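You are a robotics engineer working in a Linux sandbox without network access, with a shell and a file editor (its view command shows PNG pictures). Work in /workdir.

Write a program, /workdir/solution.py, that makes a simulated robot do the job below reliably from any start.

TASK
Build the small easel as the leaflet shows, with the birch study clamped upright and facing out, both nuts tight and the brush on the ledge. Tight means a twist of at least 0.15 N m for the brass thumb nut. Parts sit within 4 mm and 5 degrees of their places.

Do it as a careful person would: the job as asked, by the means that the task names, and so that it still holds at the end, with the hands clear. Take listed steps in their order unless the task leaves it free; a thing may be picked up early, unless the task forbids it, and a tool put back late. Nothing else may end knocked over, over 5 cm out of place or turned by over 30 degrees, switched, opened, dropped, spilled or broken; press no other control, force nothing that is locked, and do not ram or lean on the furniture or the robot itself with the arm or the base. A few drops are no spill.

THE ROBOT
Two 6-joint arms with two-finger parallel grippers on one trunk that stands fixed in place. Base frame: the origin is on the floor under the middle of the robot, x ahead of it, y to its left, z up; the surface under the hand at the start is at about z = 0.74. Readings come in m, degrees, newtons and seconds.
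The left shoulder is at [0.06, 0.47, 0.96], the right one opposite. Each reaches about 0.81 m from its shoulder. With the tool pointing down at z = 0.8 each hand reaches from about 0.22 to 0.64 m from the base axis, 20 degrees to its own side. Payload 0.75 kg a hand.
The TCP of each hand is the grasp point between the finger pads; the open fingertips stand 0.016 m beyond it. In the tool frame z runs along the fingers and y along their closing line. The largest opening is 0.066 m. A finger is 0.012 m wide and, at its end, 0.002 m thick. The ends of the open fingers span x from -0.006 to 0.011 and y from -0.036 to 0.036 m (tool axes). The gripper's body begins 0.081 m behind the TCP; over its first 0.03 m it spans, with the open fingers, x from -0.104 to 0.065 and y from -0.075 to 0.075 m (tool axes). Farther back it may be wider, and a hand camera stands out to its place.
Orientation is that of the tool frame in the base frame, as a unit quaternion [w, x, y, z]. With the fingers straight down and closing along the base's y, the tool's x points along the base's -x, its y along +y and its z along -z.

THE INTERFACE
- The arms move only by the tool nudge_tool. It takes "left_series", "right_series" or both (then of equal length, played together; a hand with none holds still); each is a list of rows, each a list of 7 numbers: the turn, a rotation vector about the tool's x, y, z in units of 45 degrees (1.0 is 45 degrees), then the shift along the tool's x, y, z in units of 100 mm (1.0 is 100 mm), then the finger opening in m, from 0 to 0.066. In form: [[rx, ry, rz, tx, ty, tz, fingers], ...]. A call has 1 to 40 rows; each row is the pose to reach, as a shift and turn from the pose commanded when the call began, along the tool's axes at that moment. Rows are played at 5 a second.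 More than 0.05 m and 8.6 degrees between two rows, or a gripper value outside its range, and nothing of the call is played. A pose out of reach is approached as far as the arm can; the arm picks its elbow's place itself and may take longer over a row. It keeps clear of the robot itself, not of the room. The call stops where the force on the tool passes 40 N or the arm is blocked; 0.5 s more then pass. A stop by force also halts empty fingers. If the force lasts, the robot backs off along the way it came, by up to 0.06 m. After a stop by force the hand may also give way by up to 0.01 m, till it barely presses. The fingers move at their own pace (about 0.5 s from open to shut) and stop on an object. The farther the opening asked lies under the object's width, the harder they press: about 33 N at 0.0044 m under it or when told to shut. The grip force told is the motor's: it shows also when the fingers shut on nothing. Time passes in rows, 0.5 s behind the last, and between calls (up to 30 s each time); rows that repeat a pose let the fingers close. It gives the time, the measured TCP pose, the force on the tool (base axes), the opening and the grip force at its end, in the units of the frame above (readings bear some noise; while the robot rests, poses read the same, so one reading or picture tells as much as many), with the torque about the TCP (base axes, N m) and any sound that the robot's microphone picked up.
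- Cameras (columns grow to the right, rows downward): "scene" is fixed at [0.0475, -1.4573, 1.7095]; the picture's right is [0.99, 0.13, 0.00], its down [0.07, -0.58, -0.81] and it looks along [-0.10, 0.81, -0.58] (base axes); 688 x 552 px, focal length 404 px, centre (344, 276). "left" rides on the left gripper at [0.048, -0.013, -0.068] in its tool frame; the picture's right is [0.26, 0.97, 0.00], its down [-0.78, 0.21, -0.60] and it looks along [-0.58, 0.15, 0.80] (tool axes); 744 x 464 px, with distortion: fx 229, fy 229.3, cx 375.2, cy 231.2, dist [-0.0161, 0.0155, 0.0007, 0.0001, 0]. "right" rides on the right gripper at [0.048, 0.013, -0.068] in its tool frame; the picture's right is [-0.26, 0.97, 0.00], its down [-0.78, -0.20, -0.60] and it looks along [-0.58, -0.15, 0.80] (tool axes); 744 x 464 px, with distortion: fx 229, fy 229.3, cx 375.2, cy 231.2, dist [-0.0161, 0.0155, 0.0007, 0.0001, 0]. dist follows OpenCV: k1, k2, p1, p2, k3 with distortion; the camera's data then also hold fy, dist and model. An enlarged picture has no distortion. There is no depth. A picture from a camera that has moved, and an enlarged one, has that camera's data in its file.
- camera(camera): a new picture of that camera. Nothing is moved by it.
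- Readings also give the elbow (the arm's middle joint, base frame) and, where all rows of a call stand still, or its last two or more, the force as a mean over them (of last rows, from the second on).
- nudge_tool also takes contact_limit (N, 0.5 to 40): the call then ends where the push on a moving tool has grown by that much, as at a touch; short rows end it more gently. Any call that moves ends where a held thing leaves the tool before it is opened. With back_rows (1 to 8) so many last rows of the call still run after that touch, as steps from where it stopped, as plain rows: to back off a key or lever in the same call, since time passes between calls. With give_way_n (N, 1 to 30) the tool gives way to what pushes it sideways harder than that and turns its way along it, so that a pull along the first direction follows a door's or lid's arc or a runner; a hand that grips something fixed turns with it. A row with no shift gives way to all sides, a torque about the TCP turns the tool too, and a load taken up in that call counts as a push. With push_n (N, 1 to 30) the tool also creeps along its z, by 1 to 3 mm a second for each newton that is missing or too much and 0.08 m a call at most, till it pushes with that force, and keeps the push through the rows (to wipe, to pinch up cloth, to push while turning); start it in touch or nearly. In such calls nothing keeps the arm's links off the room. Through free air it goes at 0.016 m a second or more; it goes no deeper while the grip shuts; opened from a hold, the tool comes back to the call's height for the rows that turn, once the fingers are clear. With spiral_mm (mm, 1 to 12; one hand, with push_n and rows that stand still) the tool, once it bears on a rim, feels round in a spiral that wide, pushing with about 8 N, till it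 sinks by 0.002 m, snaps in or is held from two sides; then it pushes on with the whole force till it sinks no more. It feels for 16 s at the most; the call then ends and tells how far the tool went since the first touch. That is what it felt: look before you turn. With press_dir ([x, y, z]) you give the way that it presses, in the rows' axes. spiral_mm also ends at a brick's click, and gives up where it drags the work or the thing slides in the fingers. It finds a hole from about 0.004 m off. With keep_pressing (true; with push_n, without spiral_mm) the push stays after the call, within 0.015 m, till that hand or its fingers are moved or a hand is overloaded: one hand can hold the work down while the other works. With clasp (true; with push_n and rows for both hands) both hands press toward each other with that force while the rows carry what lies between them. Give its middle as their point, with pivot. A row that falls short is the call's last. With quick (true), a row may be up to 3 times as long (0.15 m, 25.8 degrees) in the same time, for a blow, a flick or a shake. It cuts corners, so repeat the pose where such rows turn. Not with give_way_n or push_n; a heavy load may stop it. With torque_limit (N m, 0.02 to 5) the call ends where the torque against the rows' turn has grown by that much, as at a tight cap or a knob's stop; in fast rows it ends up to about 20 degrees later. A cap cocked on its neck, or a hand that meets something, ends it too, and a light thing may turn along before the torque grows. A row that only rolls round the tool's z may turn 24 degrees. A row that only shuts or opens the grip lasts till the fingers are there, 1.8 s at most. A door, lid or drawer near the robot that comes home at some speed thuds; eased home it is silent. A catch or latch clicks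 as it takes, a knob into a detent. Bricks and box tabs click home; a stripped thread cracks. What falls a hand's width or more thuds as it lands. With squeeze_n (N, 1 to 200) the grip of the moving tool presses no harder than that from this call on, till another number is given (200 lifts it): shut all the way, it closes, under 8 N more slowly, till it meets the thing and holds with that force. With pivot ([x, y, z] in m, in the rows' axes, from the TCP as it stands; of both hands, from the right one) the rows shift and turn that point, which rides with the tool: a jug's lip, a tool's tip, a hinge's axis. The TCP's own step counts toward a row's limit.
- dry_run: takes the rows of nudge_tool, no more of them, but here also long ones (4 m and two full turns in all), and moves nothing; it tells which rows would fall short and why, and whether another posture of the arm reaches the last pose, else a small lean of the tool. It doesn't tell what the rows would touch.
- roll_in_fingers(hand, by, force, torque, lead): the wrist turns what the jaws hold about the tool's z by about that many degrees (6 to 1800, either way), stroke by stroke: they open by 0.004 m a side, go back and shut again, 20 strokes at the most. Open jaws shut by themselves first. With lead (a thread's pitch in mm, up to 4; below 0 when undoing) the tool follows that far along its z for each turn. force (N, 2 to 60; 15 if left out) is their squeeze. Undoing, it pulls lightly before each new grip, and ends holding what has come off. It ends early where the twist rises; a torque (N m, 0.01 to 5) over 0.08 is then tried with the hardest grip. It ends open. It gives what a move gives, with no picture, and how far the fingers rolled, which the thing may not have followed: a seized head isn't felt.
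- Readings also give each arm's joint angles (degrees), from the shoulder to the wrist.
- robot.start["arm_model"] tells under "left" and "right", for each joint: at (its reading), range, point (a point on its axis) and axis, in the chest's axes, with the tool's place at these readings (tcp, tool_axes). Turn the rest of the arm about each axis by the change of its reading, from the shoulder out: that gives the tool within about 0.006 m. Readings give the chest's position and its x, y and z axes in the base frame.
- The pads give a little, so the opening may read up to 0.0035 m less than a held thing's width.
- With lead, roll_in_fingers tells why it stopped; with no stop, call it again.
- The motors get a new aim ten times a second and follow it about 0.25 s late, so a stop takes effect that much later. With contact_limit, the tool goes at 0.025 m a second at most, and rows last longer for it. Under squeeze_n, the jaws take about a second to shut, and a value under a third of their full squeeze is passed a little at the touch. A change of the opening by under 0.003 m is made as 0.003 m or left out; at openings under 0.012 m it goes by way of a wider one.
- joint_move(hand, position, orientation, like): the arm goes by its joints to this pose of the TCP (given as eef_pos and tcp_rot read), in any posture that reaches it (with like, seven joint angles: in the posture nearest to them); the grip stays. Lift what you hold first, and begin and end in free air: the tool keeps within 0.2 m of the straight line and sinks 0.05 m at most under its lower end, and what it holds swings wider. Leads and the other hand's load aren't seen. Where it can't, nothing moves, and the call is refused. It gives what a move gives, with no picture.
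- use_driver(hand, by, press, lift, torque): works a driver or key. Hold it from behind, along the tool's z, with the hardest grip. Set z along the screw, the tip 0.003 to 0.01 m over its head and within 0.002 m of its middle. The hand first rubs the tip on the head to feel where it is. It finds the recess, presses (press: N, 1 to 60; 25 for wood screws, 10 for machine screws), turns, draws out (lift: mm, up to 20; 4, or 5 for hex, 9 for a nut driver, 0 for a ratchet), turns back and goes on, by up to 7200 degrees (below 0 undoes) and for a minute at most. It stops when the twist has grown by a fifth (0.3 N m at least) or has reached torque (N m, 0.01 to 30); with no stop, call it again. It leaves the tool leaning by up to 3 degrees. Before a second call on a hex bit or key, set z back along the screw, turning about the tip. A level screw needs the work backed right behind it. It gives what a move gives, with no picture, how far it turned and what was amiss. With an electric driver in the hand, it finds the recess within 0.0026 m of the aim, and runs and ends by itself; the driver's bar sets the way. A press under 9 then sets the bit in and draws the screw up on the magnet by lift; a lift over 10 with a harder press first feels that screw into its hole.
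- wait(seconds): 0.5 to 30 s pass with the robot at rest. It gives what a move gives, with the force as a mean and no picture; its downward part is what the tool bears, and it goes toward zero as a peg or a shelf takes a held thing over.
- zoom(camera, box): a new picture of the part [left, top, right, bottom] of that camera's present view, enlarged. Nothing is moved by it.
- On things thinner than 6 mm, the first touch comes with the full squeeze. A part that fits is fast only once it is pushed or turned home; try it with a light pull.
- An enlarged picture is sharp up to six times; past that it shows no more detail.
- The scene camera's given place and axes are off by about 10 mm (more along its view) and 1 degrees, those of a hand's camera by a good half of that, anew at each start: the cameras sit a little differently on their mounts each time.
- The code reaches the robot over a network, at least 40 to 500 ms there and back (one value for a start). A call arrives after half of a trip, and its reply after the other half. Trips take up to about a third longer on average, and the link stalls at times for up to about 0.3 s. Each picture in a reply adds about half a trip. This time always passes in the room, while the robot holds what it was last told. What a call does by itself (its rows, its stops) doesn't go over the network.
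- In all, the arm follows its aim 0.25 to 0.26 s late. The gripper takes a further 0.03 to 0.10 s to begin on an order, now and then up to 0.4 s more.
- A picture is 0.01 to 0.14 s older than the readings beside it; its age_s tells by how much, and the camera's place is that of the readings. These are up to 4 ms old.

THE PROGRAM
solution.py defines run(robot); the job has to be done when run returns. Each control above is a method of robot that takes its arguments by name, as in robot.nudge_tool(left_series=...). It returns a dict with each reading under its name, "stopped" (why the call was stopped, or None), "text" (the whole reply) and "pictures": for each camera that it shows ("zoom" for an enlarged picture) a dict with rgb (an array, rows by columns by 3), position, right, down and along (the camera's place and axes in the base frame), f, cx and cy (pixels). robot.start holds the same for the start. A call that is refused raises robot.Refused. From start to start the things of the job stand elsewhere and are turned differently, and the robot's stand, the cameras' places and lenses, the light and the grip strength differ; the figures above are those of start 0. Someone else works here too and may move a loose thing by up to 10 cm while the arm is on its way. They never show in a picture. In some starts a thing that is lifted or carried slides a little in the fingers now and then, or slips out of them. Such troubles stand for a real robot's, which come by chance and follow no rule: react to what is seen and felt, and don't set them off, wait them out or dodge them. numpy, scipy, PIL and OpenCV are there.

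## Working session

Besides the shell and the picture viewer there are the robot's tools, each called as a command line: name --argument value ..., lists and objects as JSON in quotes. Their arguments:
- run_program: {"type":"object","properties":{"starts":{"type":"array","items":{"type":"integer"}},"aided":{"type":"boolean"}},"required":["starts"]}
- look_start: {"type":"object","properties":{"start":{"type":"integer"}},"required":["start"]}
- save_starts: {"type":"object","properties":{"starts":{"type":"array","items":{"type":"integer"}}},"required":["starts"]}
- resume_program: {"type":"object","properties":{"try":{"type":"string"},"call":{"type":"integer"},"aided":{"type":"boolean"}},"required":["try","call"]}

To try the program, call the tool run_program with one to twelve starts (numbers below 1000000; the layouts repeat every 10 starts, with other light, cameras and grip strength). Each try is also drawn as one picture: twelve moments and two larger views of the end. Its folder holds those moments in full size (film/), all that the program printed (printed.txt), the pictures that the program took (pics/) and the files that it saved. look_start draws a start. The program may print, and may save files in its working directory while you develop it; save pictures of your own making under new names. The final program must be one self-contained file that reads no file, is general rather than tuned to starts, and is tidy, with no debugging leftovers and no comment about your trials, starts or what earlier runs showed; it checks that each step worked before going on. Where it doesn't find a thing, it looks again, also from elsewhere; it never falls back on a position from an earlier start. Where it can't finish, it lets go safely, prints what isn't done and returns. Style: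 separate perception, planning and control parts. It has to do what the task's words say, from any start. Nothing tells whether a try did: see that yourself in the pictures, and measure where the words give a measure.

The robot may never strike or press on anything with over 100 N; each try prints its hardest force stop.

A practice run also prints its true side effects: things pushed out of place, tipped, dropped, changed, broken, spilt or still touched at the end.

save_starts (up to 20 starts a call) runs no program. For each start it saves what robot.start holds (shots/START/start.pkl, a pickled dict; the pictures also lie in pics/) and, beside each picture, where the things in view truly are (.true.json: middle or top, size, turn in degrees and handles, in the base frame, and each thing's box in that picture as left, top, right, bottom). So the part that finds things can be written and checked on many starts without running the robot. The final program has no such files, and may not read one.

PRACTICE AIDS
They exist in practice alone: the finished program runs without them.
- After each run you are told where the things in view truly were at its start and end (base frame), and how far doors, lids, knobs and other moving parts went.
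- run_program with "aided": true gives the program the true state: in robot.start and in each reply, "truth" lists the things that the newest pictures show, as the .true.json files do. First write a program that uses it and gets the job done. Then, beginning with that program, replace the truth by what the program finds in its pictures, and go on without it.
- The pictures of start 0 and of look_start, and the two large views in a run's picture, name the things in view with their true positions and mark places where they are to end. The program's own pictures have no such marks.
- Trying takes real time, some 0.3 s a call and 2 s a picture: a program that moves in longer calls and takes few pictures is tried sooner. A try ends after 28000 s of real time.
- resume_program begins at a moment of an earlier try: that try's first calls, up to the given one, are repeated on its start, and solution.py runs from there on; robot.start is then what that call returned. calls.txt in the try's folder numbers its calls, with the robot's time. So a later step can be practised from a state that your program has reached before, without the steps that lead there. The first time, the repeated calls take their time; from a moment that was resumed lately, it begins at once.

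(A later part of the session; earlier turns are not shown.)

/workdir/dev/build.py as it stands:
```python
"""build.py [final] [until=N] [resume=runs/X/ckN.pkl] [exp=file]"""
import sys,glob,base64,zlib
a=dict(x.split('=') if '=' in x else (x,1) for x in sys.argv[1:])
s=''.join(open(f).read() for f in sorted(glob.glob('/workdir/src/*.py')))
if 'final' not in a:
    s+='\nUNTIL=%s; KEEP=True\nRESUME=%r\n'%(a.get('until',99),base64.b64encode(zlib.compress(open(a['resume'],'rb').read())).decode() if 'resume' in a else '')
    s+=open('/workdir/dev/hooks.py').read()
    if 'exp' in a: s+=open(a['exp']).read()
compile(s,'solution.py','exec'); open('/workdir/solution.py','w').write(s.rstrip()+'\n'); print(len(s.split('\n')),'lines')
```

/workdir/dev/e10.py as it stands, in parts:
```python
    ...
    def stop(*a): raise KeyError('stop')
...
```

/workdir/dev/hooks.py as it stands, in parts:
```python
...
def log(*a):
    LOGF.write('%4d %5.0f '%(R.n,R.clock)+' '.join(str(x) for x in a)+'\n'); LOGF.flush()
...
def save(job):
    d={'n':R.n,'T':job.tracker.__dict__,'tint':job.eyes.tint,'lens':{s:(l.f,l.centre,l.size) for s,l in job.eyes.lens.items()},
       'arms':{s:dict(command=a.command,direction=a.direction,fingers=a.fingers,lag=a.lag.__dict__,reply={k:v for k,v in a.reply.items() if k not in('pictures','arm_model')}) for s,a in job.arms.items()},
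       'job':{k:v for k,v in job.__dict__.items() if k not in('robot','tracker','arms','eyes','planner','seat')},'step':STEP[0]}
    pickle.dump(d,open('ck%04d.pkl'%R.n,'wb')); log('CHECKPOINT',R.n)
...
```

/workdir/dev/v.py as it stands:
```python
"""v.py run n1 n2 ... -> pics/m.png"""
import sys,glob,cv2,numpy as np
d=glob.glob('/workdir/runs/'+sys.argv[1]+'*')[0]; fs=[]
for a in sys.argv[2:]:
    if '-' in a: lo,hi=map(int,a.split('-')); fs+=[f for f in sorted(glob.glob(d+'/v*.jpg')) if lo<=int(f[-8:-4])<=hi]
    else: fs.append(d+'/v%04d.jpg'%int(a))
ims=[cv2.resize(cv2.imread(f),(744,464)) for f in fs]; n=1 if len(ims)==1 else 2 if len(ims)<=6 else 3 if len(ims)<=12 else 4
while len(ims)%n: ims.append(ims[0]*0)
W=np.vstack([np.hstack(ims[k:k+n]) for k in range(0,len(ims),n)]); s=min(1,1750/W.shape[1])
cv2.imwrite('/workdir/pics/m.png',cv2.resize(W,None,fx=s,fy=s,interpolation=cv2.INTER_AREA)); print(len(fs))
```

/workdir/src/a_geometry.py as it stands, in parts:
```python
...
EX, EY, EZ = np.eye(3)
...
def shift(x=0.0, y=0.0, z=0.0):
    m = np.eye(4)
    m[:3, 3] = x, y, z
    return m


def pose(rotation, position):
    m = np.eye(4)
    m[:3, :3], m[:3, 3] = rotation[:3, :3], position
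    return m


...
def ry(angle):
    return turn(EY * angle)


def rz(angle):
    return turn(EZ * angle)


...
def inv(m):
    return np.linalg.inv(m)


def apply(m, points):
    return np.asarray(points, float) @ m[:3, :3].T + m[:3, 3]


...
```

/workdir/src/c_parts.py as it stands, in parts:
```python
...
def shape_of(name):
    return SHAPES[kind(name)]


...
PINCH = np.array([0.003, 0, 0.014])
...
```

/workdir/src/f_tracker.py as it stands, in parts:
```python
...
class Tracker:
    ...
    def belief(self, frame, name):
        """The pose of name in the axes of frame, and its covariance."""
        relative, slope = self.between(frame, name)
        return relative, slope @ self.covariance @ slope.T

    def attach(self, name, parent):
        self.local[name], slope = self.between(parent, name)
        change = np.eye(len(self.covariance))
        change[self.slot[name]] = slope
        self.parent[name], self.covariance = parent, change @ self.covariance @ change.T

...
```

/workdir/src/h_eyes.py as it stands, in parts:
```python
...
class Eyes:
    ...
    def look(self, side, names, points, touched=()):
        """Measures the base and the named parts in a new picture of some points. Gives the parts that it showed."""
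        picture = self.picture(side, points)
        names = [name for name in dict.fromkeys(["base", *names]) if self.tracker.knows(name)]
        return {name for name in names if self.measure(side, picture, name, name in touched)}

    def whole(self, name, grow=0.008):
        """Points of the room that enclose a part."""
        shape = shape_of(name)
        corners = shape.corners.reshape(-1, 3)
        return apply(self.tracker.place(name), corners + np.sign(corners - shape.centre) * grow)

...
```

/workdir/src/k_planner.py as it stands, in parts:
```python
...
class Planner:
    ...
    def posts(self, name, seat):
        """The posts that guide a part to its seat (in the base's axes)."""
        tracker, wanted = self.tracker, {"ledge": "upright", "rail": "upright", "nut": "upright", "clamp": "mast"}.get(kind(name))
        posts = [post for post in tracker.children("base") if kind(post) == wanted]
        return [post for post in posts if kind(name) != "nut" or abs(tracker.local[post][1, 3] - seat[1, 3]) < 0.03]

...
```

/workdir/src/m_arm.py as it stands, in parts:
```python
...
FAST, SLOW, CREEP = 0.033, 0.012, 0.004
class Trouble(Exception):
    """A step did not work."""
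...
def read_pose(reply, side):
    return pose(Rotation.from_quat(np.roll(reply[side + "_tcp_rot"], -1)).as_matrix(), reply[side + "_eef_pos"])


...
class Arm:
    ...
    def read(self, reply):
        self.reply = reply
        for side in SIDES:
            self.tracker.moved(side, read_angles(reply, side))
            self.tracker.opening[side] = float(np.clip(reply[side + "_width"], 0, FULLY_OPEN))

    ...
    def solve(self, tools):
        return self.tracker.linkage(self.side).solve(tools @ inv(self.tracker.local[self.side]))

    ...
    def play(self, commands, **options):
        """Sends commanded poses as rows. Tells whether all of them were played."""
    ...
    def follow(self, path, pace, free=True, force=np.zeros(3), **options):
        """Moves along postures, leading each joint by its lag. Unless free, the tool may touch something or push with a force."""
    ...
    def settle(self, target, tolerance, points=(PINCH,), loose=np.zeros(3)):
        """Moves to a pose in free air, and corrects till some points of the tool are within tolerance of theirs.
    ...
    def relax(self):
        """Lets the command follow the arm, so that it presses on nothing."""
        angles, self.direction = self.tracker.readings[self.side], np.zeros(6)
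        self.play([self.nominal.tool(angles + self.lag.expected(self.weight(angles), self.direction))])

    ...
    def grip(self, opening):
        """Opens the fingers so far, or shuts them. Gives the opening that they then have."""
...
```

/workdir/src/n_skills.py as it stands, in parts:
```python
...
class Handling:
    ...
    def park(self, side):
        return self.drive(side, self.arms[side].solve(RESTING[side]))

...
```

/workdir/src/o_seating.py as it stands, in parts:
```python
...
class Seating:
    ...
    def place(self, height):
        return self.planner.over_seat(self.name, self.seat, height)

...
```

```bash
cd /workdir; grep -n "^def \|^class \|^[A-Z_]* = \|    def " src/a_geometry.py src/d_linkage.py src/i_space.py | cut -c1-170; grep -n -A12 "^def strain" src/*.py | cut -c1-190; cat dev/ed.py dev/lg.sh
```

```text
src/a_geometry.py:21:def unit(v):
src/a_geometry.py:26:def shift(x=0.0, y=0.0, z=0.0):
src/a_geometry.py:32:def pose(rotation, position):
src/a_geometry.py:38:def skew(v):
src/a_geometry.py:42:def turn(vector):
src/a_geometry.py:49:def rx(angle):
src/a_geometry.py:53:def ry(angle):
src/a_geometry.py:57:def rz(angle):
src/a_geometry.py:61:def turn_of(m):
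src/a_geometry.py:66:def inv(m):
src/a_geometry.py:70:def apply(m, points):
src/a_geometry.py:74:def apply_each(stack, point):
src/a_geometry.py:78:def from_twist(twist):
src/a_geometry.py:82:def to_twist(m):
src/a_geometry.py:86:def adjoint(m):
src/a_geometry.py:94:def poses(rotations, positions):
src/a_geometry.py:101:def spread(millimetres, degrees):
src/a_geometry.py:106:def angle_between(a, b):
src/a_geometry.py:110:def apart(a, b):
src/a_geometry.py:116:def blend(a, b, share):
src/a_geometry.py:121:def heading(m):
src/a_geometry.py:125:def wrap(angle):
src/d_linkage.py:7:LOWEST = np.array([-110, -70, 22, -167, 12, -168.0])
src/d_linkage.py:8:HIGHEST = np.array([110, 66, 150, 167, 116, 168.0])
src/d_linkage.py:9:JOINT_AXIS = [2, 1, 1, 2, 1, 2]
src/d_linkage.py:10:MASSES = [(0.0, 0, 0, 0), (0.8, 0.01, 0, 0.21), (0.35, 0, 0, 0.1), (0.4, 0, 0, 0.25), (0.12, 0, 0, 0.04), (0.7, -0.012, 0, 0.105)]
src/d_linkage.py:13:def spin(axis, angles):
src/d_linkage.py:22:class Linkage:
src/d_linkage.py:25:    def __init__(self, root):
src/d_linkage.py:28:    def frames(self, angles):
src/d_linkage.py:40:    def tool(self, angles):
src/d_linkage.py:43:    def jacobian(self, angles):
src/d_linkage.py:49:    def weight(self, angles, load=0.0, middle=np.zeros(3)):
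src/d_linkage.py:57:    def solve(self, tools):
src/d_linkage.py:74:ARM = Linkage(np.eye(4))
src/d_linkage.py:77:def strain(angles):
src/i_space.py:6:LEVERS = np.array([0.6, 0.6, 0.45, 0.2, 0.25, 0.15]) * np.pi / 180
src/i_space.py:7:ROBOT_AND_TABLE = solid_boxes(
src/i_space.py:10:BEYOND_BOARD = solid_boxes(
src/i_space.py:15:def separation(frames, halves, other_frames, other_halves):
src/i_space.py:31:class Obstacles:
src/i_space.py:34:    def __init__(self, bodies):
src/i_space.py:40:    def bounds(frames, halves):
src/i_space.py:44:    def gaps(self, frames, halves, far=FAR):
src/i_space.py:54:    def gaps_of(self, shape, places, far=FAR):
src/i_space.py:57:    def hand_gaps(self, side, tools, openings, far=FAR):
src/i_space.py:66:def arm_bodies(linkage, side, angles, opening):
src/i_space.py:71:class Space:
src/i_space.py:74:    def __init__(self, linkage, side, bodies, load=None):
src/i_space.py:77:    def gaps(self, angles, openings, far=FAR):
src/i_space.py:94:    def cost_along(self, lines, openings, most=3000):
src/i_space.py:106:    def route(self, start, goal, opening, rng):
src/i_space.py:111:        def needed(gap, angles):
src/i_space.py:115:        def leg(gap, a, b):
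src/i_space.py:130:    def retreats(self, ends, rng, count=70):
src/i_space.py:139:    def search(nodes, leg):
src/d_linkage.py:77:def strain(angles):
src/d_linkage.py-78-    """A cost that grows towards the joints' limits and is infinite out of reach."""
src/d_linkage.py-79-    room = np.minimum(angles - LOWEST, HIGHEST - angles) / [20, 15, 25, 30, 20, 25]
src/d_linkage.py-80-    return np.nan_to_num((np.clip(1 - room, 0, 1) ** 2).sum(axis=-1), nan=np.inf)
src/d_linkage.py-81-
src/d_linkage.py-82-
def sub(f,old,new,count=1):
    import glob
    p=glob.glob('/workdir/src/'+f+'*.py')[0] if '/' not in f else f; s=open(p).read()
    assert old in s,(f,old[:60]); open(p,'w').write(s.replace(old,new) if count==0 else s.replace(old,new,count))
def cut(f,a,b,new):
    import glob
    p=glob.glob('/workdir/src/'+f+'*.py')[0] if '/' not in f else f; s=open(p).read()
    i=s.index(a); j=s.index(b,i+1) if b else len(s); open(p,'w').write(s[:i]+new+s[j:])
#!/bin/bash
# lg.sh run from to [pattern to drop]
awk -v a=$2 -v b=$3 '$1>=a && $1<=b' /workdir/runs/$1*/log.txt | grep -v "CHECKP\|> find\|${4:-xxxx}" | sed 's/ \+/ /g; s/ \[\[.*//' | cut -d' ' -f2,4- | cut -c1-${W:-170}
```

```bash
cd /workdir; cat > src/ob_screwing.py <<'EOF'
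# ============================================================================
# CONTROL 5: turning a nut down on its stud
# ============================================================================

PITCH, STROKE = 0.001, 290
LIGHT_GRIP, FULL_GRIP = 12, 200
SEATED, TIGHT = 0.16, 0.32


class Screwing:
    """Turns a nut stroke by stroke from straight above. A light grip slips before the thread or the easel gives."""

    def __init__(self, handling, side, name):
        self.handling, self.tracker, self.side, self.name = handling, handling.tracker, side, name
        self.arm = handling.arms[side]
        self.post = handling.planner.posts(name, self.tracker.belief("base", name)[0])[0]

    def axis(self):
        """A pose at the foot of the nut with its z along the stud."""
        return pose(self.tracker.place(self.post), self.tracker.place(self.name)[:3, 3])

    def height(self):
        """How far the nut is above the rail."""
        return self.tracker.belief("rail", self.name)[0][2, 3] - shape_of("rail").size[2]

    def twist(self):
        """The torque with which the tool bears on the nut."""
        return -read_pose(self.arm.reply, self.side)[:3, 2] @ self.arm.reply[self.side + "_wrist_torque"]

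    def roll(self):
        return self.tracker.angles(self.side)[5]

    def turned(self, tool, angles, lead=0.0):
        axis = self.axis()
        return np.array([axis @ rz(-angle) @ shift(z=-lead * angle / 360) @ inv(axis) @ tool for angle in angles])

    def grasp(self):
        """The tool's pose round the nut at the beginning of a stroke."""
        tool = self.axis() @ shift(z=0.008) @ ry(180) @ shift(-0.001, 0, -PINCH[2])
        tools = self.turned(tool, np.arange(0, 360, 3))
        return tools[np.nanargmin(np.abs(self.arm.solve(tools)[:, 5] + STROKE / 2))]

    def path(self, tools):
        path = self.arm.solve(tools)
        if not np.isfinite(path).all():
            raise Trouble(f"the {self.side} arm cannot turn the {self.name}")
        return path

    def stroke(self):
        """Turns the gripped nut as far as the wrist goes. Tells whether it came to a stop."""
        arm, first, begin = self.arm, self.arm.tool(), self.roll()
        for angles in np.array_split(np.linspace(0, STROKE / 2 - begin, 60), 3):
            done = arm.follow(self.path(self.turned(first, angles, PITCH)), FAST, False, -2 * self.axis()[:3, 2], torque_limit=SEATED)
            log('   twist %.3f'%self.twist(), 'roll %.0f'%self.roll())
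            if not done or self.twist() > SEATED:
                return True
        return False

    def regrip(self):
        """Opens the fingers, turns them back, and shuts them on the nut again."""
        tracker, arm, name = self.tracker, self.arm, self.name
        arm.relax()
        tracker.attach(name, "base")
        arm.grip(0.035)
        arm.follow(self.path(self.turned(self.grasp(), np.linspace(self.roll() + STROKE / 2, 0, 60))), FAST, False)
        self.handling.eyes.look(self.side, ["rail", self.post, name], self.handling.eyes.whole(name, 0.02), [self.post, name])
        miss = arm.settle(self.grasp(), 0.001)
        log('   regrip miss %.1f h %.2f'%(1e3*miss,1e3*self.height()), apply(inv(self.axis())@arm.tool(),PINCH*EZ)*1e3)
        self.shut(LIGHT_GRIP)

    def shut(self, squeeze):
        self.arm.fingers = 0.0
        self.arm.play([self.arm.command] * 6, squeeze_n=squeeze)
        log('   shut', self.arm.reply[self.side+'_width'], self.arm.reply[self.side+'_finger_force'])
EOF
cat > dev/e12.py <<'EOF'
def experiment(job):
    T,P=job.tracker,job.planner; name='nut 1'; side='right'; arm=job.arms[side]
    s=Screwing(job,side,name); job.park('left'); s.shut(LIGHT_GRIP)
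    for k in range(11):
        if s.stroke(): break
        s.regrip()
        if k==5: save(job)
    save(job)
    arm.relax(); s.shut(FULL_GRIP); 
    for k in range(14):
        arm.play([arm.command@rz(1.5)]); log('   tight',s.twist(),s.roll(), arm.nominal.solve(arm.command)[5]-T.readings[side][5])
        if s.twist()>.4: break
    s.regrip()
EOF
python dev/build.py resume=runs/021_start4/ck0464.pkl exp=dev/e12.py
```

```text
2642 lines
```

resume_program --try "021_start4" --call 464

```text
start 4: the program ran to its end; ended at 697 s after 2 calls; force stops 0; side effects: ez base was pushed out of place; ez nut1 is still touched; picture: runs/023_start4/film.png
truly, at the start (base frame, m): easel upright middle [0.475, 0.151, 0.759], turned -92.0 degrees; easel upright middle [0.485, 0.209, 0.759], turned -88.0 degrees; easel mast middle [0.465, 0.257, 0.759], turned -89.0 degrees; easel ledge middle [0.337, -0.31, 0.761], turned -93.0 degrees; birch study middle [0.625, -0.275, 0.813], turned -90.0 degrees; easel clamp block middle [0.572, -0.311, 0.763], turned 15.0 degrees; easel head rail middle [0.443, 0.327, 0.758], turned 178.0 degrees; sable brush middle [0.345, -0.02, 0.765], turned -106.0 degrees; brass thumb nut middle [0.634, 0.204, 0.759], turned -67.0 degrees; brass thumb nut middle [0.661, 0.132, 0.759], turned 148.0 degrees; easel base middle [0.507, -0.02, 0.774], turned -90.0 degrees; easel work board middle [0.49, -0.02, 0.759], turned -90.0 degrees; folded painting t-shirt middle [0.47, 0.515, 0.771], turned -89.0 degrees; folded painting t-shirt middle [0.48, 0.519, 0.75], turned -91.0 degrees
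truly, at the end (base frame, m): easel upright middle [0.412, -0.319, 0.878], turned -87.0 degrees; easel upright middle [0.405, -0.179, 0.878], turned -87.0 degrees; easel mast middle [0.411, -0.248, 0.887], turned -87.0 degrees; easel ledge middle [0.379, -0.25, 0.807], turned -87.0 degrees; birch study middle [0.392, -0.247, 0.872], turned -87.0 degrees; easel clamp block middle [0.421, -0.246, 0.934], turned -87.0 degrees; easel head rail middle [0.43, -0.246, 0.972], turned -87.0 degrees; sable brush middle [0.345, -0.02, 0.765], turned -20.0 degrees; brass thumb nut middle [0.634, 0.204, 0.759], turned -67.0 degrees; brass thumb nut middle [0.429, -0.177, 0.992], turned 159.0 degrees; easel base middle [0.415, -0.249, 0.774], turned -87.0 degrees; easel work board middle [0.49, -0.02, 0.759], turned -90.0 degrees; folded painting t-shirt middle [0.47, 0.515, 0.771], turned -89.0 degrees; folded painting t-shirt middle [0.48, 0.519, 0.75], turned -91.0 degrees; blue ringed brush middle [0.67, -0.462, 0.761], turned -90.0 degrees
Traceback (most recent call last):
  File "solution.py", line 2617, in run
    if 'experiment' in globals(): experiment(job)
                                  ~~~~~~~~~~^^^^^
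  File "solution.py", line 2633, in experiment
    if s.stroke(): break
       ~~~~~~~~^^
  File "solution.py", line 2394, in stroke
    done = arm.follow(self.path(self.turned(first, angles, PITCH)), FAST, False, -2 * self.axis()[:3, 2], torque_limit=SEATED)
  File "solution.py", line 2540, in g
    r=f(self,*a,**k)
TypeError: follow2() takes from 3 to 4 positional arguments but 5 were given

calls 466 clock 697.1 real 14 cpu 1
```

```bash
cd /workdir; sed -i 's/FAST, False, -2 \* self.axis()\[:3, 2\], torque/FAST, False, force=-2 * self.axis()[:3, 2], torque/' src/ob_screwing.py; python dev/build.py resume=runs/021_start4/ck0464.pkl exp=dev/e12.py
```

```text
2642 lines
```

resume_program --try "021_start4" --call 464

```text
start 4: the program ran to its end; ended at 980 s after 108 calls; force stops 0; side effects: ez base was pushed out of place; ez nut1 is still touched; picture: runs/024_start4/film.png
truly, at the start (base frame, m): easel upright middle [0.475, 0.151, 0.759], turned -92.0 degrees; easel upright middle [0.485, 0.209, 0.759], turned -88.0 degrees; easel mast middle [0.465, 0.257, 0.759], turned -89.0 degrees; easel ledge middle [0.337, -0.31, 0.761], turned -93.0 degrees; birch study middle [0.625, -0.275, 0.813], turned -90.0 degrees; easel clamp block middle [0.572, -0.311, 0.763], turned 15.0 degrees; easel head rail middle [0.443, 0.327, 0.758], turned 178.0 degrees; sable brush middle [0.345, -0.02, 0.765], turned -106.0 degrees; brass thumb nut middle [0.634, 0.204, 0.759], turned -67.0 degrees; brass thumb nut middle [0.661, 0.132, 0.759], turned 148.0 degrees; easel base middle [0.507, -0.02, 0.774], turned -90.0 degrees; easel work board middle [0.49, -0.02, 0.759], turned -90.0 degrees; folded painting t-shirt middle [0.47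, 0.515, 0.771], turned -89.0 degrees; folded painting t-shirt middle [0.48, 0.519, 0.75], turned -91.0 degrees
truly, at the end (base frame, m): easel upright middle [0.412, -0.321, 0.878], turned -87.0 degrees; easel upright middle [0.405, -0.18, 0.879], turned -87.0 degrees; easel mast middle [0.411, -0.251, 0.887], turned -87.0 degrees; easel ledge middle [0.379, -0.251, 0.807], turned -87.0 degrees; birch study middle [0.392, -0.248, 0.872], turned -87.0 degrees; easel clamp block middle [0.421, -0.251, 0.934], turned -87.0 degrees; easel head rail middle [0.43, -0.251, 0.973], turned -88.0 degrees; sable brush middle [0.345, -0.02, 0.765], turned -49.0 degrees; brass thumb nut middle [0.634, 0.204, 0.759], turned -67.0 degrees; brass thumb nut middle [0.429, -0.18, 0.988], turned 146.0 degrees; easel base middle [0.415, -0.249, 0.774], turned -87.0 degrees; easel work board middle [0.49, -0.02, 0.759], turned -90.0 degrees; folded painting t-shirt middle [0.47, 0.515, 0.771], turned -89.0 degrees; folded painting t-shirt middle [0.48, 0.519, 0.75], turned -91.0 degrees; blue ringed brush middle [0.67, -0.462, 0.761], turned -90.0 degrees
calls 572 clock 980.2 real 437 cpu 3
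```

```bash
cd /workdir; W=170 dev/lg.sh 024 0 9999 END | head -150
```

```text
464 > park left
465 move left 528mm err [ 0.9 -0.6 0.3] 0.3deg F [ 2.5 -1.7 0.9] w 35.6
466 shut 0.0238 14.2
467 move right 1mm contact err [ 0.5 0.6 -0.1] 0.3deg F [-5.5 -4.7 -1.3] w 23.8
467 twist 0.067 roll -45
468 move right 2mm contact err [-0.9 0.2 0.3] 0.3deg F [ 0.9 1.1 -1.2] w 23.8
468 twist 0.059 roll 50
469 move right 3mm contact err [-1.2 0.5 0.2] 0.1deg F [5.9 4.9 2.6] w 23.8
469 twist 0.057 roll 145
471 grip right 35.0 -> 34.6 0.0
473 move right 1mm contact err [-1.3 0.5 0.3] 0.2deg F [ 1. 1.1 -1. ] w 34.6
474 see 474 right base 0.73/87 rail 0.57/180 upright 1 0.79/13 nut 1 0.70/112
475 move right 1mm err [ 0. 0.2 -0.3] 0.2deg F [-5.1 -6.1 -3.3] w 34.6
475 regrip miss 0.4 h 6.03 [-0.9 0.2 7.6]
476 shut 0.0245 9.9
477 move right 1mm contact err [-0.7 0.5 -2. ] 0.2deg F [4.1 3. 0.3] w 24.5
477 twist 0.058 roll -52
478 move right 1mm contact err [-0.5 -0.4 -2.3] 0.4deg F [3.4 0.2 0.1] w 24.5
478 twist 0.029 roll 46
479 move right 1mm contact err [ 0.1 1.2 -0.9] 0.2deg F [-1.8 -1.3 0.4] w 24.5
479 twist 0.084 roll 145
481 grip right 35.0 -> 35.3 0.1
483 move right 1mm contact err [-2.2 -0.2 0.5] 0.4deg F [ 0.2 -0.1 -2.3] w 35.3
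484 see 484 right base 0.78/88 rail 0.60/189 nut 1 0.71/112
485 move right 3mm err [-0.2 0.2 0.3] 0.2deg F [-5.7 -3.1 -2.1] w 35.3
485 regrip miss 0.5 h 5.90 [-1.2 0.3 8.2]
486 shut 0.0241 10.2
487 move right 1mm contact err [-0.2 0.4 -0.9] 0.4deg F [2.5 1.2 6. ] w 23.8
487 twist 0.019 roll -52
488 move right 1mm contact err [-1.5 -0.4 -0.5] 0.3deg F [ 1.2 2.7 -1.7] w 23.8
488 twist 0.055 roll 46
489 move right 1mm contact err [-1.1 -0.2 -0.7] 0.3deg F [5.7 3.8 2.2] w 23.8
489 twist 0.100 roll 145
491 grip right 35.0 -> 34.9 0.2
493 move right 1mm contact err [-0.9 0.8 -0.4] 0.3deg F [6.2 5.4 2.6] w 34.9
494 see 494 right base 0.73/80 rail 0.57/182 upright 1 0.72/12 nut 1 0.69/110
495 move right 2mm err [-0.9 0.7 0.2] 0.4deg F [-4.5 -3.4 -1.8] w 34.9
496 move right 1mm err [-0.8 0.7 0.2] 0.4deg F [-4.9 -4. -2.7] w 34.9
497 move right 1mm err [ 0.1 0.8 -0.6] 0.4deg F [-4.5 -2.9 -2.3] w 34.9
498 move right 1mm err [ 0.5 0.8 -0.6] 0.2deg F [5.8 4.5 1.6] w 34.9
498 regrip miss 1.1 h 5.38 [-0.3 0.8 7.6]
499 shut 0.0245 10.7
500 move right 1mm contact err [ 0.3 0.9 -0.6] 0.3deg F [-2.5 -1.3 0.8] w 24.5
500 twist 0.047 roll -52
501 move right 1mm contact err [-0.3 -0.1 -1. ] 0.3deg F [5.6 4.3 2.3] w 24.5
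501 twist 0.061 roll 46
502 move right 1mm contact err [-1.5 0.5 -0.8] 0.3deg F [3.2 2. 1.1] w 24.5
502 twist 0.090 roll 145
504 grip right 35.0 -> 35.3 0.0
506 move right 1mm contact err [-0.3 0.3 0.2] 0.3deg F [6.7 5.1 1.3] w 35.3
507 see 507 right base 0.74/80 rail 0.59/184 upright 1 0.83/13 nut 1 0.68/112
508 move right 1mm err [-0.8 0.1 -0.2] 0.3deg F [-6. -4.4 -1.6] w 35.3
508 regrip miss 0.8 h 4.70 [-1.6 0.2 7.6]
509 shut 0.0245 9.7
510 move right 2mm contact err [-1.4 -0.3 0.2] 0.3deg F [ 0.7 1. -2.2] w 24.5
510 twist 0.035 roll -53
511 move right 2mm contact err [-0.4 -0.3 -0.2] 0.2deg F [6. 4.1 1.1] w 24.5
511 twist 0.078 roll 46
512 move right 2mm contact err [ 0.6 0.5 -0.5] 0.4deg F [-4.5 -4.9 -0.8] w 24.5
512 twist 0.048 roll 145
514 grip right 35.0 -> 35.3 0.0
516 move right 1mm contact err [-1.1 -0. 0.7] 0.3deg F [ 2.2 2. -0.1] w 35.3
517 see 517 right base 0.78/87 rail 0.57/186 upright 1 0.83/13 nut 1 0.70/110
518 move right 2mm err [-0.2 0.2 -1.3] 0.3deg F [-1.3 -0.9 -0.7] w 35.3
519 move right 1mm err [ 0. 0.2 -0.9] 0.2deg F [ 4.3 3.3 -0.2] w 35.3
519 regrip miss 0.9 h 4.03 [-0.8 0.2 7.1]
520 shut 0.0238 9.7
521 move right 2mm contact err [ 0.9 1.6 -0.7] 0.2deg F [1.8 0.4 3.5] w 23.8
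521 twist 0.040 roll -52
522 move right 2mm contact err [-0.2 -1.1 -1. ] 0.4deg F [1.3 0.4 6.3] w 23.8
522 twist 0.073 roll 46
523 move right 2mm contact err [-1.2 -0.8 -0.6] 0.4deg F [ 0.6 2.2 -0.7] w 23.8
523 twist 0.063 roll 145
525 grip right 35.0 -> 34.9 0.0
527 move right 1mm contact err [-0.9 -0.2 1.5] 0.3deg F [5.5 5.2 1.5] w 34.9
528 see 528 right base 0.78/92 rail 0.56/184 upright 1 0.75/13 nut 1 0.70/110
529 move right 2mm err [-0.5 -0.6 -0.9] 0.2deg F [0.4 0.8 2.3] w 34.9
530 move right 1mm err [ 0.2 -0.9 -0.2] 0.4deg F [-5.4 -3.6 -1.3] w 34.9
530 regrip miss 1.0 h 3.34 [-0.9 -0.9 7.8]
531 shut 0.0245 9.8
532 move right 1mm contact err [ 0.1 0.6 -2.7] 0.4deg F [0.1 0.3 6.1] w 24.5
532 twist 0.066 roll -52
533 move right 1mm contact err [-1. -0.2 -1.8] 0.4deg F [6.6 4.2 2.1] w 24.5
533 twist 0.063 roll 46
534 move right 1mm contact err [ 0. 1. -2.1] 0.4deg F [-2.1 -1. 1.7] w 24.5
534 twist 0.084 roll 145
536 grip right 35.0 -> 35.3 0.2
538 move right 1mm contact err [-1.2 0.3 0.8] 0.1deg F [ 0.6 1.1 -1.5] w 35.3
539 see 539 right base 0.78/94 rail 0.58/182 upright 1 0.81/14 nut 1 0.67/112
540 move right 2mm err [-0.9 0.3 -0.2] 0.1deg F [0.5 1.6 1.9] w 35.3
540 regrip miss 1.0 h 2.55 [-1.8 0.3 7.6]
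541 shut 0.0241 9.8
542 move right 2mm contact err [-1. -1.5 -0.3] 0.4deg F [ 1.7 0.1 -1.6] w 23.8
542 twist 0.067 roll -52
543 move right 2mm contact err [-4.6 0.4 -0.1] 0.7deg F [-1.7 -0.7 -2.4] w 23.8
543 twist 0.062 roll 46
544 ! nudge_tool stopped in row 14 (right hand): the held thing left the tool; the commanded pose is now the measured one
544 > resume
546 move right 2mm contact STOPPED err [-7.8 10.6 2.2] 25.7deg F [-3.6 -1.5 -2.5] w 0.0
546 twist 0.008 roll 121
548 shut 0.0 25.6
549 tight 0.011384468701341013 121.8108763874466 0.28861618165879577
550 tight 0.05843865590935371 123.04573639639858 0.5537561727067981
551 tight 0.044680367647426326 124.94020638064586 0.15928618845951803
552 tight 0.05843063555501354 126.17605214055106 0.42344042855431496
553 tight 0.05071567268793209 127.54459186546244 0.5549007036429146
554 tight 0.04659521841717877 129.0328246930553 0.5666678760500758
555 tight 0.005858105358715723 130.6868801189237 0.41261245018168324
556 tight 0.024996403831245153 132.13806041197532 0.4614321571300479
557 tight 0.011745663319088393 133.85853539835318 0.24095717075221046
558 tight 0.03111312866897507 135.37168024566702 0.22781232343837132
559 tight 0.007622565359182719 136.67521841462786 0.4242741544775299
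560 tight 0.031361826381736194 138.2576665760375 0.3418259930678573
561 tight 0.05874120433118959 139.6549415812123 0.4445509878930807
562 tight 0.025430392050977427 141.18333532452485 0.41615724458054615
564 grip right 35.0 -> 34.9 0.1
566 move right 1mm contact err [-1.8 -0.6 0.7] 0.2deg F [2.6 1.3 0.5] w 34.9
567 see 567 right base 0.76/93 rail 0.61/147/s0.19 upright 1 0.79/9 nut 1 0.72/111
568 move right 6mm err [-0.7 1. 0.4] 0.4deg F [5.6 4.5 2.2] w 34.9
569 move right 1mm err [-1.1 -0.2 -1.8] 0.3deg F [2.2 0.1 0.6] w 34.9
570 move right 2mm err [-0.4 -0.3 -1.7] 0.3deg F [-4.5 -3.4 -1.9] w 34.9
571 move right 2mm err [0.4 0.2 0.9] 0.0deg F [-0.6 -0.2 -1.5] w 34.9
571 regrip miss 1.0 h 1.50 [-0.8 0.1 8.9]
572 shut 0.0245 9.7
```

```bash
cd /workdir; sed -i 's/shift(-0.001, 0, -PINCH\[2\])/shift(-0.0025, 0, -PINCH[2])/; s/shift(z=0.008) @ ry(180)/shift(z=0.007) @ ry(180)/' src/ob_screwing.py; cat > dev/e12.py <<'EOF'
def experiment(job):
    T,P=job.tracker,job.planner; name='nut 1'; side='right'; arm=job.arms[side]
    s=Screwing(job,side,name); s.regrip()
    for k in range(5):
        if s.stroke(): break
        s.regrip()
    save(job)
    s.regrip(); s.shut(FULL_GRIP); save(job)
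    for k in range(24):
        arm.play([arm.command@rz(1.5)]); log('   tight %.3f %.2f %.2f'%(s.twist(),s.roll(), arm.nominal.solve(arm.command)[5]-T.readings[side][5]))
        if s.twist()>.4: break
    s.regrip()
EOF
ls runs/024_start4/ck*; python dev/build.py resume=runs/024_start4/ck0572.pkl exp=dev/e12.py
```

```text
runs/024_start4/ck0531.pkl
runs/024_start4/ck0546.pkl
runs/024_start4/ck0572.pkl
2641 lines
```

resume_program --try "024_start4" --call 572

```text
start 4: the program ran to its end; ended at 1049 s after 51 calls; force stops 0; side effects: ez base was pushed out of place; ez nut1 is still touched; picture: runs/025_start4/film.png
truly, at the start (base frame, m): easel upright middle [0.475, 0.151, 0.759], turned -92.0 degrees; easel upright middle [0.485, 0.209, 0.759], turned -88.0 degrees; easel mast middle [0.465, 0.257, 0.759], turned -89.0 degrees; easel ledge middle [0.337, -0.31, 0.761], turned -93.0 degrees; birch study middle [0.625, -0.275, 0.813], turned -90.0 degrees; easel clamp block middle [0.572, -0.311, 0.763], turned 15.0 degrees; easel head rail middle [0.443, 0.327, 0.758], turned 178.0 degrees; sable brush middle [0.345, -0.02, 0.765], turned -106.0 degrees; brass thumb nut middle [0.634, 0.204, 0.759], turned -67.0 degrees; brass thumb nut middle [0.661, 0.132, 0.759], turned 148.0 degrees; easel base middle [0.507, -0.02, 0.774], turned -90.0 degrees; easel work board middle [0.49, -0.02, 0.759], turned -90.0 degrees; folded painting t-shirt middle [0.47, 0.515, 0.771], turned -89.0 degrees; folded painting t-shirt middle [0.48, 0.519, 0.75], turned -91.0 degrees
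truly, at the end (base frame, m): easel upright middle [0.397, -0.309, 0.878], turned -92.0 degrees; easel upright middle [0.403, -0.169, 0.878], turned -92.0 degrees; easel mast middle [0.402, -0.239, 0.887], turned -92.0 degrees; easel ledge middle [0.37, -0.237, 0.807], turned -92.0 degrees; birch study middle [0.384, -0.236, 0.872], turned -92.0 degrees; easel clamp block middle [0.412, -0.239, 0.934], turned -92.0 degrees; easel head rail middle [0.42, -0.24, 0.972], turned -94.0 degrees; sable brush middle [0.345, -0.02, 0.765], turned -28.0 degrees; brass thumb nut middle [0.634, 0.204, 0.759], turned -67.0 degrees; brass thumb nut middle [0.426, -0.17, 0.987], turned 146.0 degrees; easel base middle [0.407, -0.239, 0.774], turned -92.0 degrees; easel work board middle [0.49, -0.02, 0.759], turned -90.0 degrees; folded painting t-shirt middle [0.47, 0.515, 0.771], turned -89.0 degrees; folded painting t-shirt middle [0.48, 0.519, 0.75], turned -91.0 degrees
calls 623 clock 1048.8 real 153 cpu 2
```

```bash
cd /workdir; W=150 dev/lg.sh 025 0 9999 'END\|move right [0-9]mm err' | head -150
```

```text
574 grip right 35.0 -> 35.3 0.1
575 move right 0mm contact err [-1.1 0.5 0.2] 0.4deg F [7.1 5. 1.5] w 35.3
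576 see 576 right base 0.78/90 rail 0.65/155 nut 1 0.71/112
577 move right 1mm err [-0.8 -0.2 -0.1] 0.1deg F [-5.1 -3.6 -2.1] w 35.3
577 regrip miss 0.8 h 0.11 [-3.2 -0.1 6.7]
578 shut 0.0245 9.9
579 move right 4mm contact err [ 1.5 -2.7 -1.1] 0.5deg F [-1. -1.7 5.8] w 20.9
579 twist 0.063 roll -53
580 ! nudge_tool stopped in row 11 (right hand): the held thing left the tool; the commanded pose is now the measured one
580 > resume
582 move right 4mm contact STOPPED err [-6.2 2.3 1.9] 34.9deg F [-1.4 0.5 0.9] w 0.0
582 twist 0.034 roll 12
584 grip right 35.0 -> 35.3 0.3
585 move right 5mm contact err [0. 0.7 0.2] 0.5deg F [ 1.5 4.5 -1.4] w 35.6
586 see 586 right base 0.69/59 rail 0.63/154 upright 1 0.89/47 nut 1 0.80/104
587 move right 15mm err [ 0.3 -1. 0.1] 0.1deg F [5.9 3.6 1.1] w 34.9
587 regrip miss 1.0 h 0.87 [-2.2 -1.2 7.2]
588 ! nudge_tool stopped in row 5 (right hand): the held thing left the tool; the commanded pose is now the measured one
588 > resume
590 shut 0.0 26.0
591 shut 0.0 25.8
592 tight 0.051 -145.42 0.34
593 tight 0.014 -144.30 0.72
594 tight 0.089 -142.52 0.43
595 tight 0.076 -140.91 0.33
596 tight 0.052 -139.56 0.48
597 tight 0.052 -137.95 0.36
598 tight 0.020 -136.67 0.59
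599 tight 0.046 -135.06 0.48
600 tight 0.010 -133.45 0.36
601 tight 0.048 -132.01 0.43
602 tight 0.038 -130.64 0.56
603 tight 0.061 -129.18 0.59
604 tight 0.080 -127.56 0.48
605 tight 0.085 -126.02 0.44
606 tight 0.015 -124.42 0.34
607 tight 0.023 -122.93 0.35
608 tight 0.062 -121.41 0.32
609 tight 0.043 -119.85 0.27
610 tight 0.039 -118.54 0.46
611 tight 0.078 -117.04 0.46
612 tight 0.039 -115.54 0.46
613 tight 0.033 -114.03 0.45
614 tight 0.057 -112.44 0.36
615 tight 0.033 -111.10 0.52
617 grip right 35.0 -> 34.9 0.0
618 move right 1mm contact err [-1.1 -1.5 1.3] 0.1deg F [ 0.5 0.9 -0.8] w 34.9
619 see 619 right BAD-base 0.41/50/s0.14 rail 0.58/180/s0.16 BAD-nut 1 0.36/110/s0.17
620 move right 2mm err [ 0.6 0. -1.6] 0.2deg F [-5.2 -2.9 -1.1] w 34.9
621 move right 2mm err [-0.5 0.4 1.6] 0.5deg F [ 1.9 2.3 -0.7] w 34.9
622 move right 2mm err [-0.2 -0.3 0.1] 0.1deg F [ 0.7 -0.4 1.1] w 34.9
622 regrip miss 0.3 h 2.22 [-2.7 -0.5 7. ]
623 shut 0.0223 10.0
```

```bash
cd /workdir; python dev/v.py 025 576 586 619; ls runs/025_start4/film; cat runs/025_start4/calls.txt | sed -n '620,640p' | cut -c1-200
```

```text
3
00_688s.png
01_725s.png
02_725s.png
03_767s.png
04_811s.png
05_856s.png
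06_856s.png
07_905s.png
08_952s.png
09_1008s.png
10_1008s.png
11_1049s.png
620 1043.8 s nudge_tool
621 1044.6 s nudge_tool
622 1045.7 s nudge_tool
623 1048.8 s nudge_tool
```

View /workdir/pics/m.png

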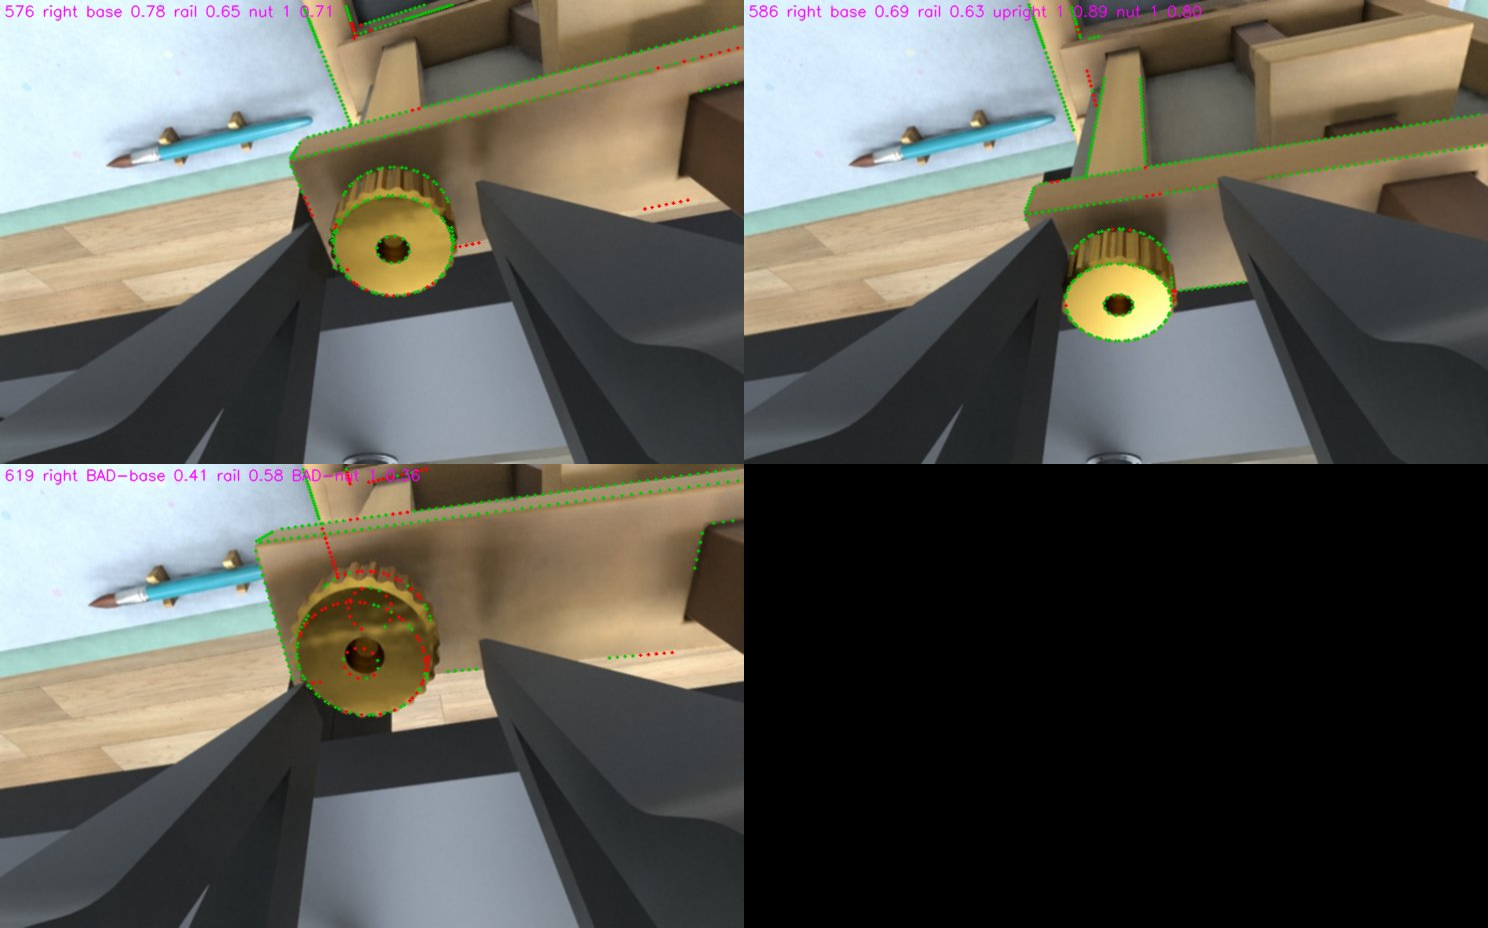

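```bash
cd /workdir; sed -i 's/shift(-0.0025, 0, -PINCH\[2\])/shift(-0.0015, 0, -PINCH[2])/' src/ob_screwing.py; cat > dev/e12.py <<'EOF'
def experiment(job):
    global LIGHT_GRIP
    LIGHT_GRIP=200
    T,P=job.tracker,job.planner; name='nut 1'; side='right'; arm=job.arms[side]
    s=Screwing(job,side,name); s.shut(200)
    s.stroke(); s.regrip(); save(job)
    for k in range(3):
        first,begin=arm.tool(),s.roll(); a=0; step=12; hit=0
        while a<280:
            arm.follow(s.path(s.turned(first,np.linspace(a,a+step,4),PITCH)),FAST,False); a+=step
            lag=arm.nominal.solve(arm.command)[5]-T.readings[side][5]
            log('   tight a %d tw %.3f roll %.2f lag %.2f w %.1f'%(a,s.twist(),s.roll(),lag,1e3*T.opening[side]))
            if lag>.9: step=3; hit+=1
            if lag>2 or hit>12: break
        if hit:
            for j in range(3):
                arm.read(job.robot.wait(seconds=1)); log('   wait tw %.3f lag %.2f'%(s.twist(),arm.nominal.solve(arm.command)[5]-T.readings[side][5]))
            s.regrip(); break
        s.regrip(); save(job)
EOF
python dev/build.py resume=runs/024_start4/ck0531.pkl exp=dev/e12.py
```

```text
2648 lines
```

resume_program --try "024_start4" --call 531

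```text
start 4: the program ran to its end; ended at 1015 s after 58 calls; force stops 0; side effects: ez base was pushed out of place; ez nut1 is still touched; picture: runs/026_start4/film.png
truly, at the start (base frame, m): easel upright middle [0.475, 0.151, 0.759], turned -92.0 degrees; easel upright middle [0.485, 0.209, 0.759], turned -88.0 degrees; easel mast middle [0.465, 0.257, 0.759], turned -89.0 degrees; easel ledge middle [0.337, -0.31, 0.761], turned -93.0 degrees; birch study middle [0.625, -0.275, 0.813], turned -90.0 degrees; easel clamp block middle [0.572, -0.311, 0.763], turned 15.0 degrees; easel head rail middle [0.443, 0.327, 0.758], turned 178.0 degrees; sable brush middle [0.345, -0.02, 0.765], turned -106.0 degrees; brass thumb nut middle [0.634, 0.204, 0.759], turned -67.0 degrees; brass thumb nut middle [0.661, 0.132, 0.759], turned 148.0 degrees; easel base middle [0.507, -0.02, 0.774], turned -90.0 degrees; easel work board middle [0.49, -0.02, 0.759], turned -90.0 degrees; folded painting t-shirt middle [0.47, 0.515, 0.771], turned -89.0 degrees; folded painting t-shirt middle [0.48, 0.519, 0.75], turned -91.0 degrees
truly, at the end (base frame, m): easel upright middle [0.412, -0.32, 0.878], turned -88.0 degrees; easel upright middle [0.407, -0.18, 0.878], turned -88.0 degrees; easel mast middle [0.412, -0.251, 0.887], turned -88.0 degrees; easel ledge middle [0.379, -0.251, 0.807], turned -88.0 degrees; birch study middle [0.393, -0.248, 0.872], turned -88.0 degrees; easel clamp block middle [0.422, -0.251, 0.934], turned -88.0 degrees; easel head rail middle [0.431, -0.25, 0.972], turned -89.0 degrees; sable brush middle [0.345, -0.02, 0.765], turned -44.0 degrees; brass thumb nut middle [0.634, 0.204, 0.759], turned -67.0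 degrees; brass thumb nut middle [0.431, -0.179, 0.987], turned 117.0 degrees; easel base middle [0.416, -0.25, 0.774], turned -88.0 degrees; easel work board middle [0.49, -0.02, 0.759], turned -90.0 degrees; folded painting t-shirt middle [0.47, 0.515, 0.771], turned -89.0 degrees; folded painting t-shirt middle [0.48, 0.519, 0.75], turned -91.0 degrees; blue ringed brush middle [0.67, -0.462, 0.761], turned -90.0 degrees
calls 589 clock 1014.7 real 218 cpu 2
```

```bash
cd /workdir; W=150 dev/lg.sh 026 0 9999 'END\|move right [0-9]mm' | head -150
```

```text
532 shut 0.0238 31.5
533 twist 0.084 roll -52
534 twist 0.082 roll 46
535 twist 0.101 roll 145
537 grip right 35.0 -> 34.9 0.1
540 see 540 right base 0.74/90 rail 0.62/178 upright 1 0.79/14 nut 1 0.70/112
541 regrip miss 0.6 h 2.63 [-1.4 0.5 6.9]
542 shut 0.0238 32.8
543 tight a 12 tw 0.037 roll -133.73 lag 0.32 w 23.8
544 tight a 24 tw 0.075 roll -121.93 lag 0.50 w 23.8
545 tight a 36 tw 0.100 roll -109.83 lag 0.40 w 23.8
546 tight a 48 tw 0.103 roll -97.64 lag 0.19 w 23.8
547 tight a 60 tw 0.034 roll -85.74 lag 0.27 w 23.8
548 tight a 72 tw 0.079 roll -73.67 lag 0.18 w 23.8
549 tight a 84 tw 0.054 roll -62.07 lag 0.55 w 23.8
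550 tight a 96 tw 0.020 roll -49.86 lag 0.31 w 23.8
551 tight a 108 tw 0.085 roll -37.96 lag 0.38 w 23.8
552 tight a 120 tw 0.051 roll -25.92 lag 0.30 w 23.8
553 tight a 132 tw 0.076 roll -14.05 lag 0.39 w 23.8
554 tight a 144 tw 0.124 roll -2.02 lag 0.33 w 23.8
555 tight a 156 tw 0.141 roll 9.89 lag 0.38 w 23.8
556 tight a 168 tw 0.173 roll 21.65 lag 0.60 w 23.4
557 tight a 180 tw 0.280 roll 33.49 lag 0.74 w 23.0
558 tight a 192 tw 0.388 roll 45.44 lag 0.77 w 23.4
559 tight a 204 tw 0.205 roll 57.57 lag 0.63 w 23.4
560 tight a 216 tw 0.262 roll 69.55 lag 0.65 w 23.0
561 tight a 228 tw 0.522 roll 80.85 lag 1.36 w 22.3
562 tight a 231 tw 0.532 roll 83.95 lag 1.26 w 22.3
563 tight a 234 tw 0.612 roll 86.90 lag 1.32 w 22.3
564 tight a 237 tw 0.647 roll 89.62 lag 1.60 w 22.3
565 tight a 240 tw 0.219 roll 93.59 lag 0.64 w 21.2
566 tight a 243 tw 0.215 roll 96.55 lag 0.67 w 20.9
567 tight a 246 tw 0.234 roll 99.52 lag 0.71 w 20.9
568 tight a 249 tw 0.333 roll 102.48 lag 0.76 w 20.2
569 tight a 252 tw 0.504 roll 104.95 lag 1.29 w 20.2
570 tight a 255 tw 0.543 roll 107.68 lag 1.57 w 20.2
571 tight a 258 tw 0.073 roll 111.79 lag 0.47 w 18.4
572 tight a 261 tw 0.120 roll 114.56 lag 0.71 w 17.6
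573 tight a 264 tw 0.202 roll 117.65 lag 0.62 w 17.3
574 tight a 267 tw 0.310 roll 120.59 lag 0.69 w 16.6
575 tight a 270 tw 0.448 roll 123.41 lag 0.87 w 16.6
576 tight a 273 tw -0.045 roll 127.15 lag 0.15 w 14.0
577 tight a 276 tw 0.051 roll 130.15 lag 0.15 w 12.6
578 tight a 279 tw 0.078 roll 132.73 lag 0.59 w 11.9
579 tight a 282 tw 0.196 roll 135.69 lag 0.64 w 11.2
580 wait tw 0.155 lag 0.63
581 wait tw 0.212 lag 0.56
582 wait tw 0.177 lag 0.56
584 grip right 35.0 -> 34.6 0.1
587 see 587 right base 0.63/85 rail 0.61/154 nut 1 0.75/110
588 regrip miss 0.5 h -0.26 [-1.8 0.4 7.2]
589 shut 0.0238 32.8
```

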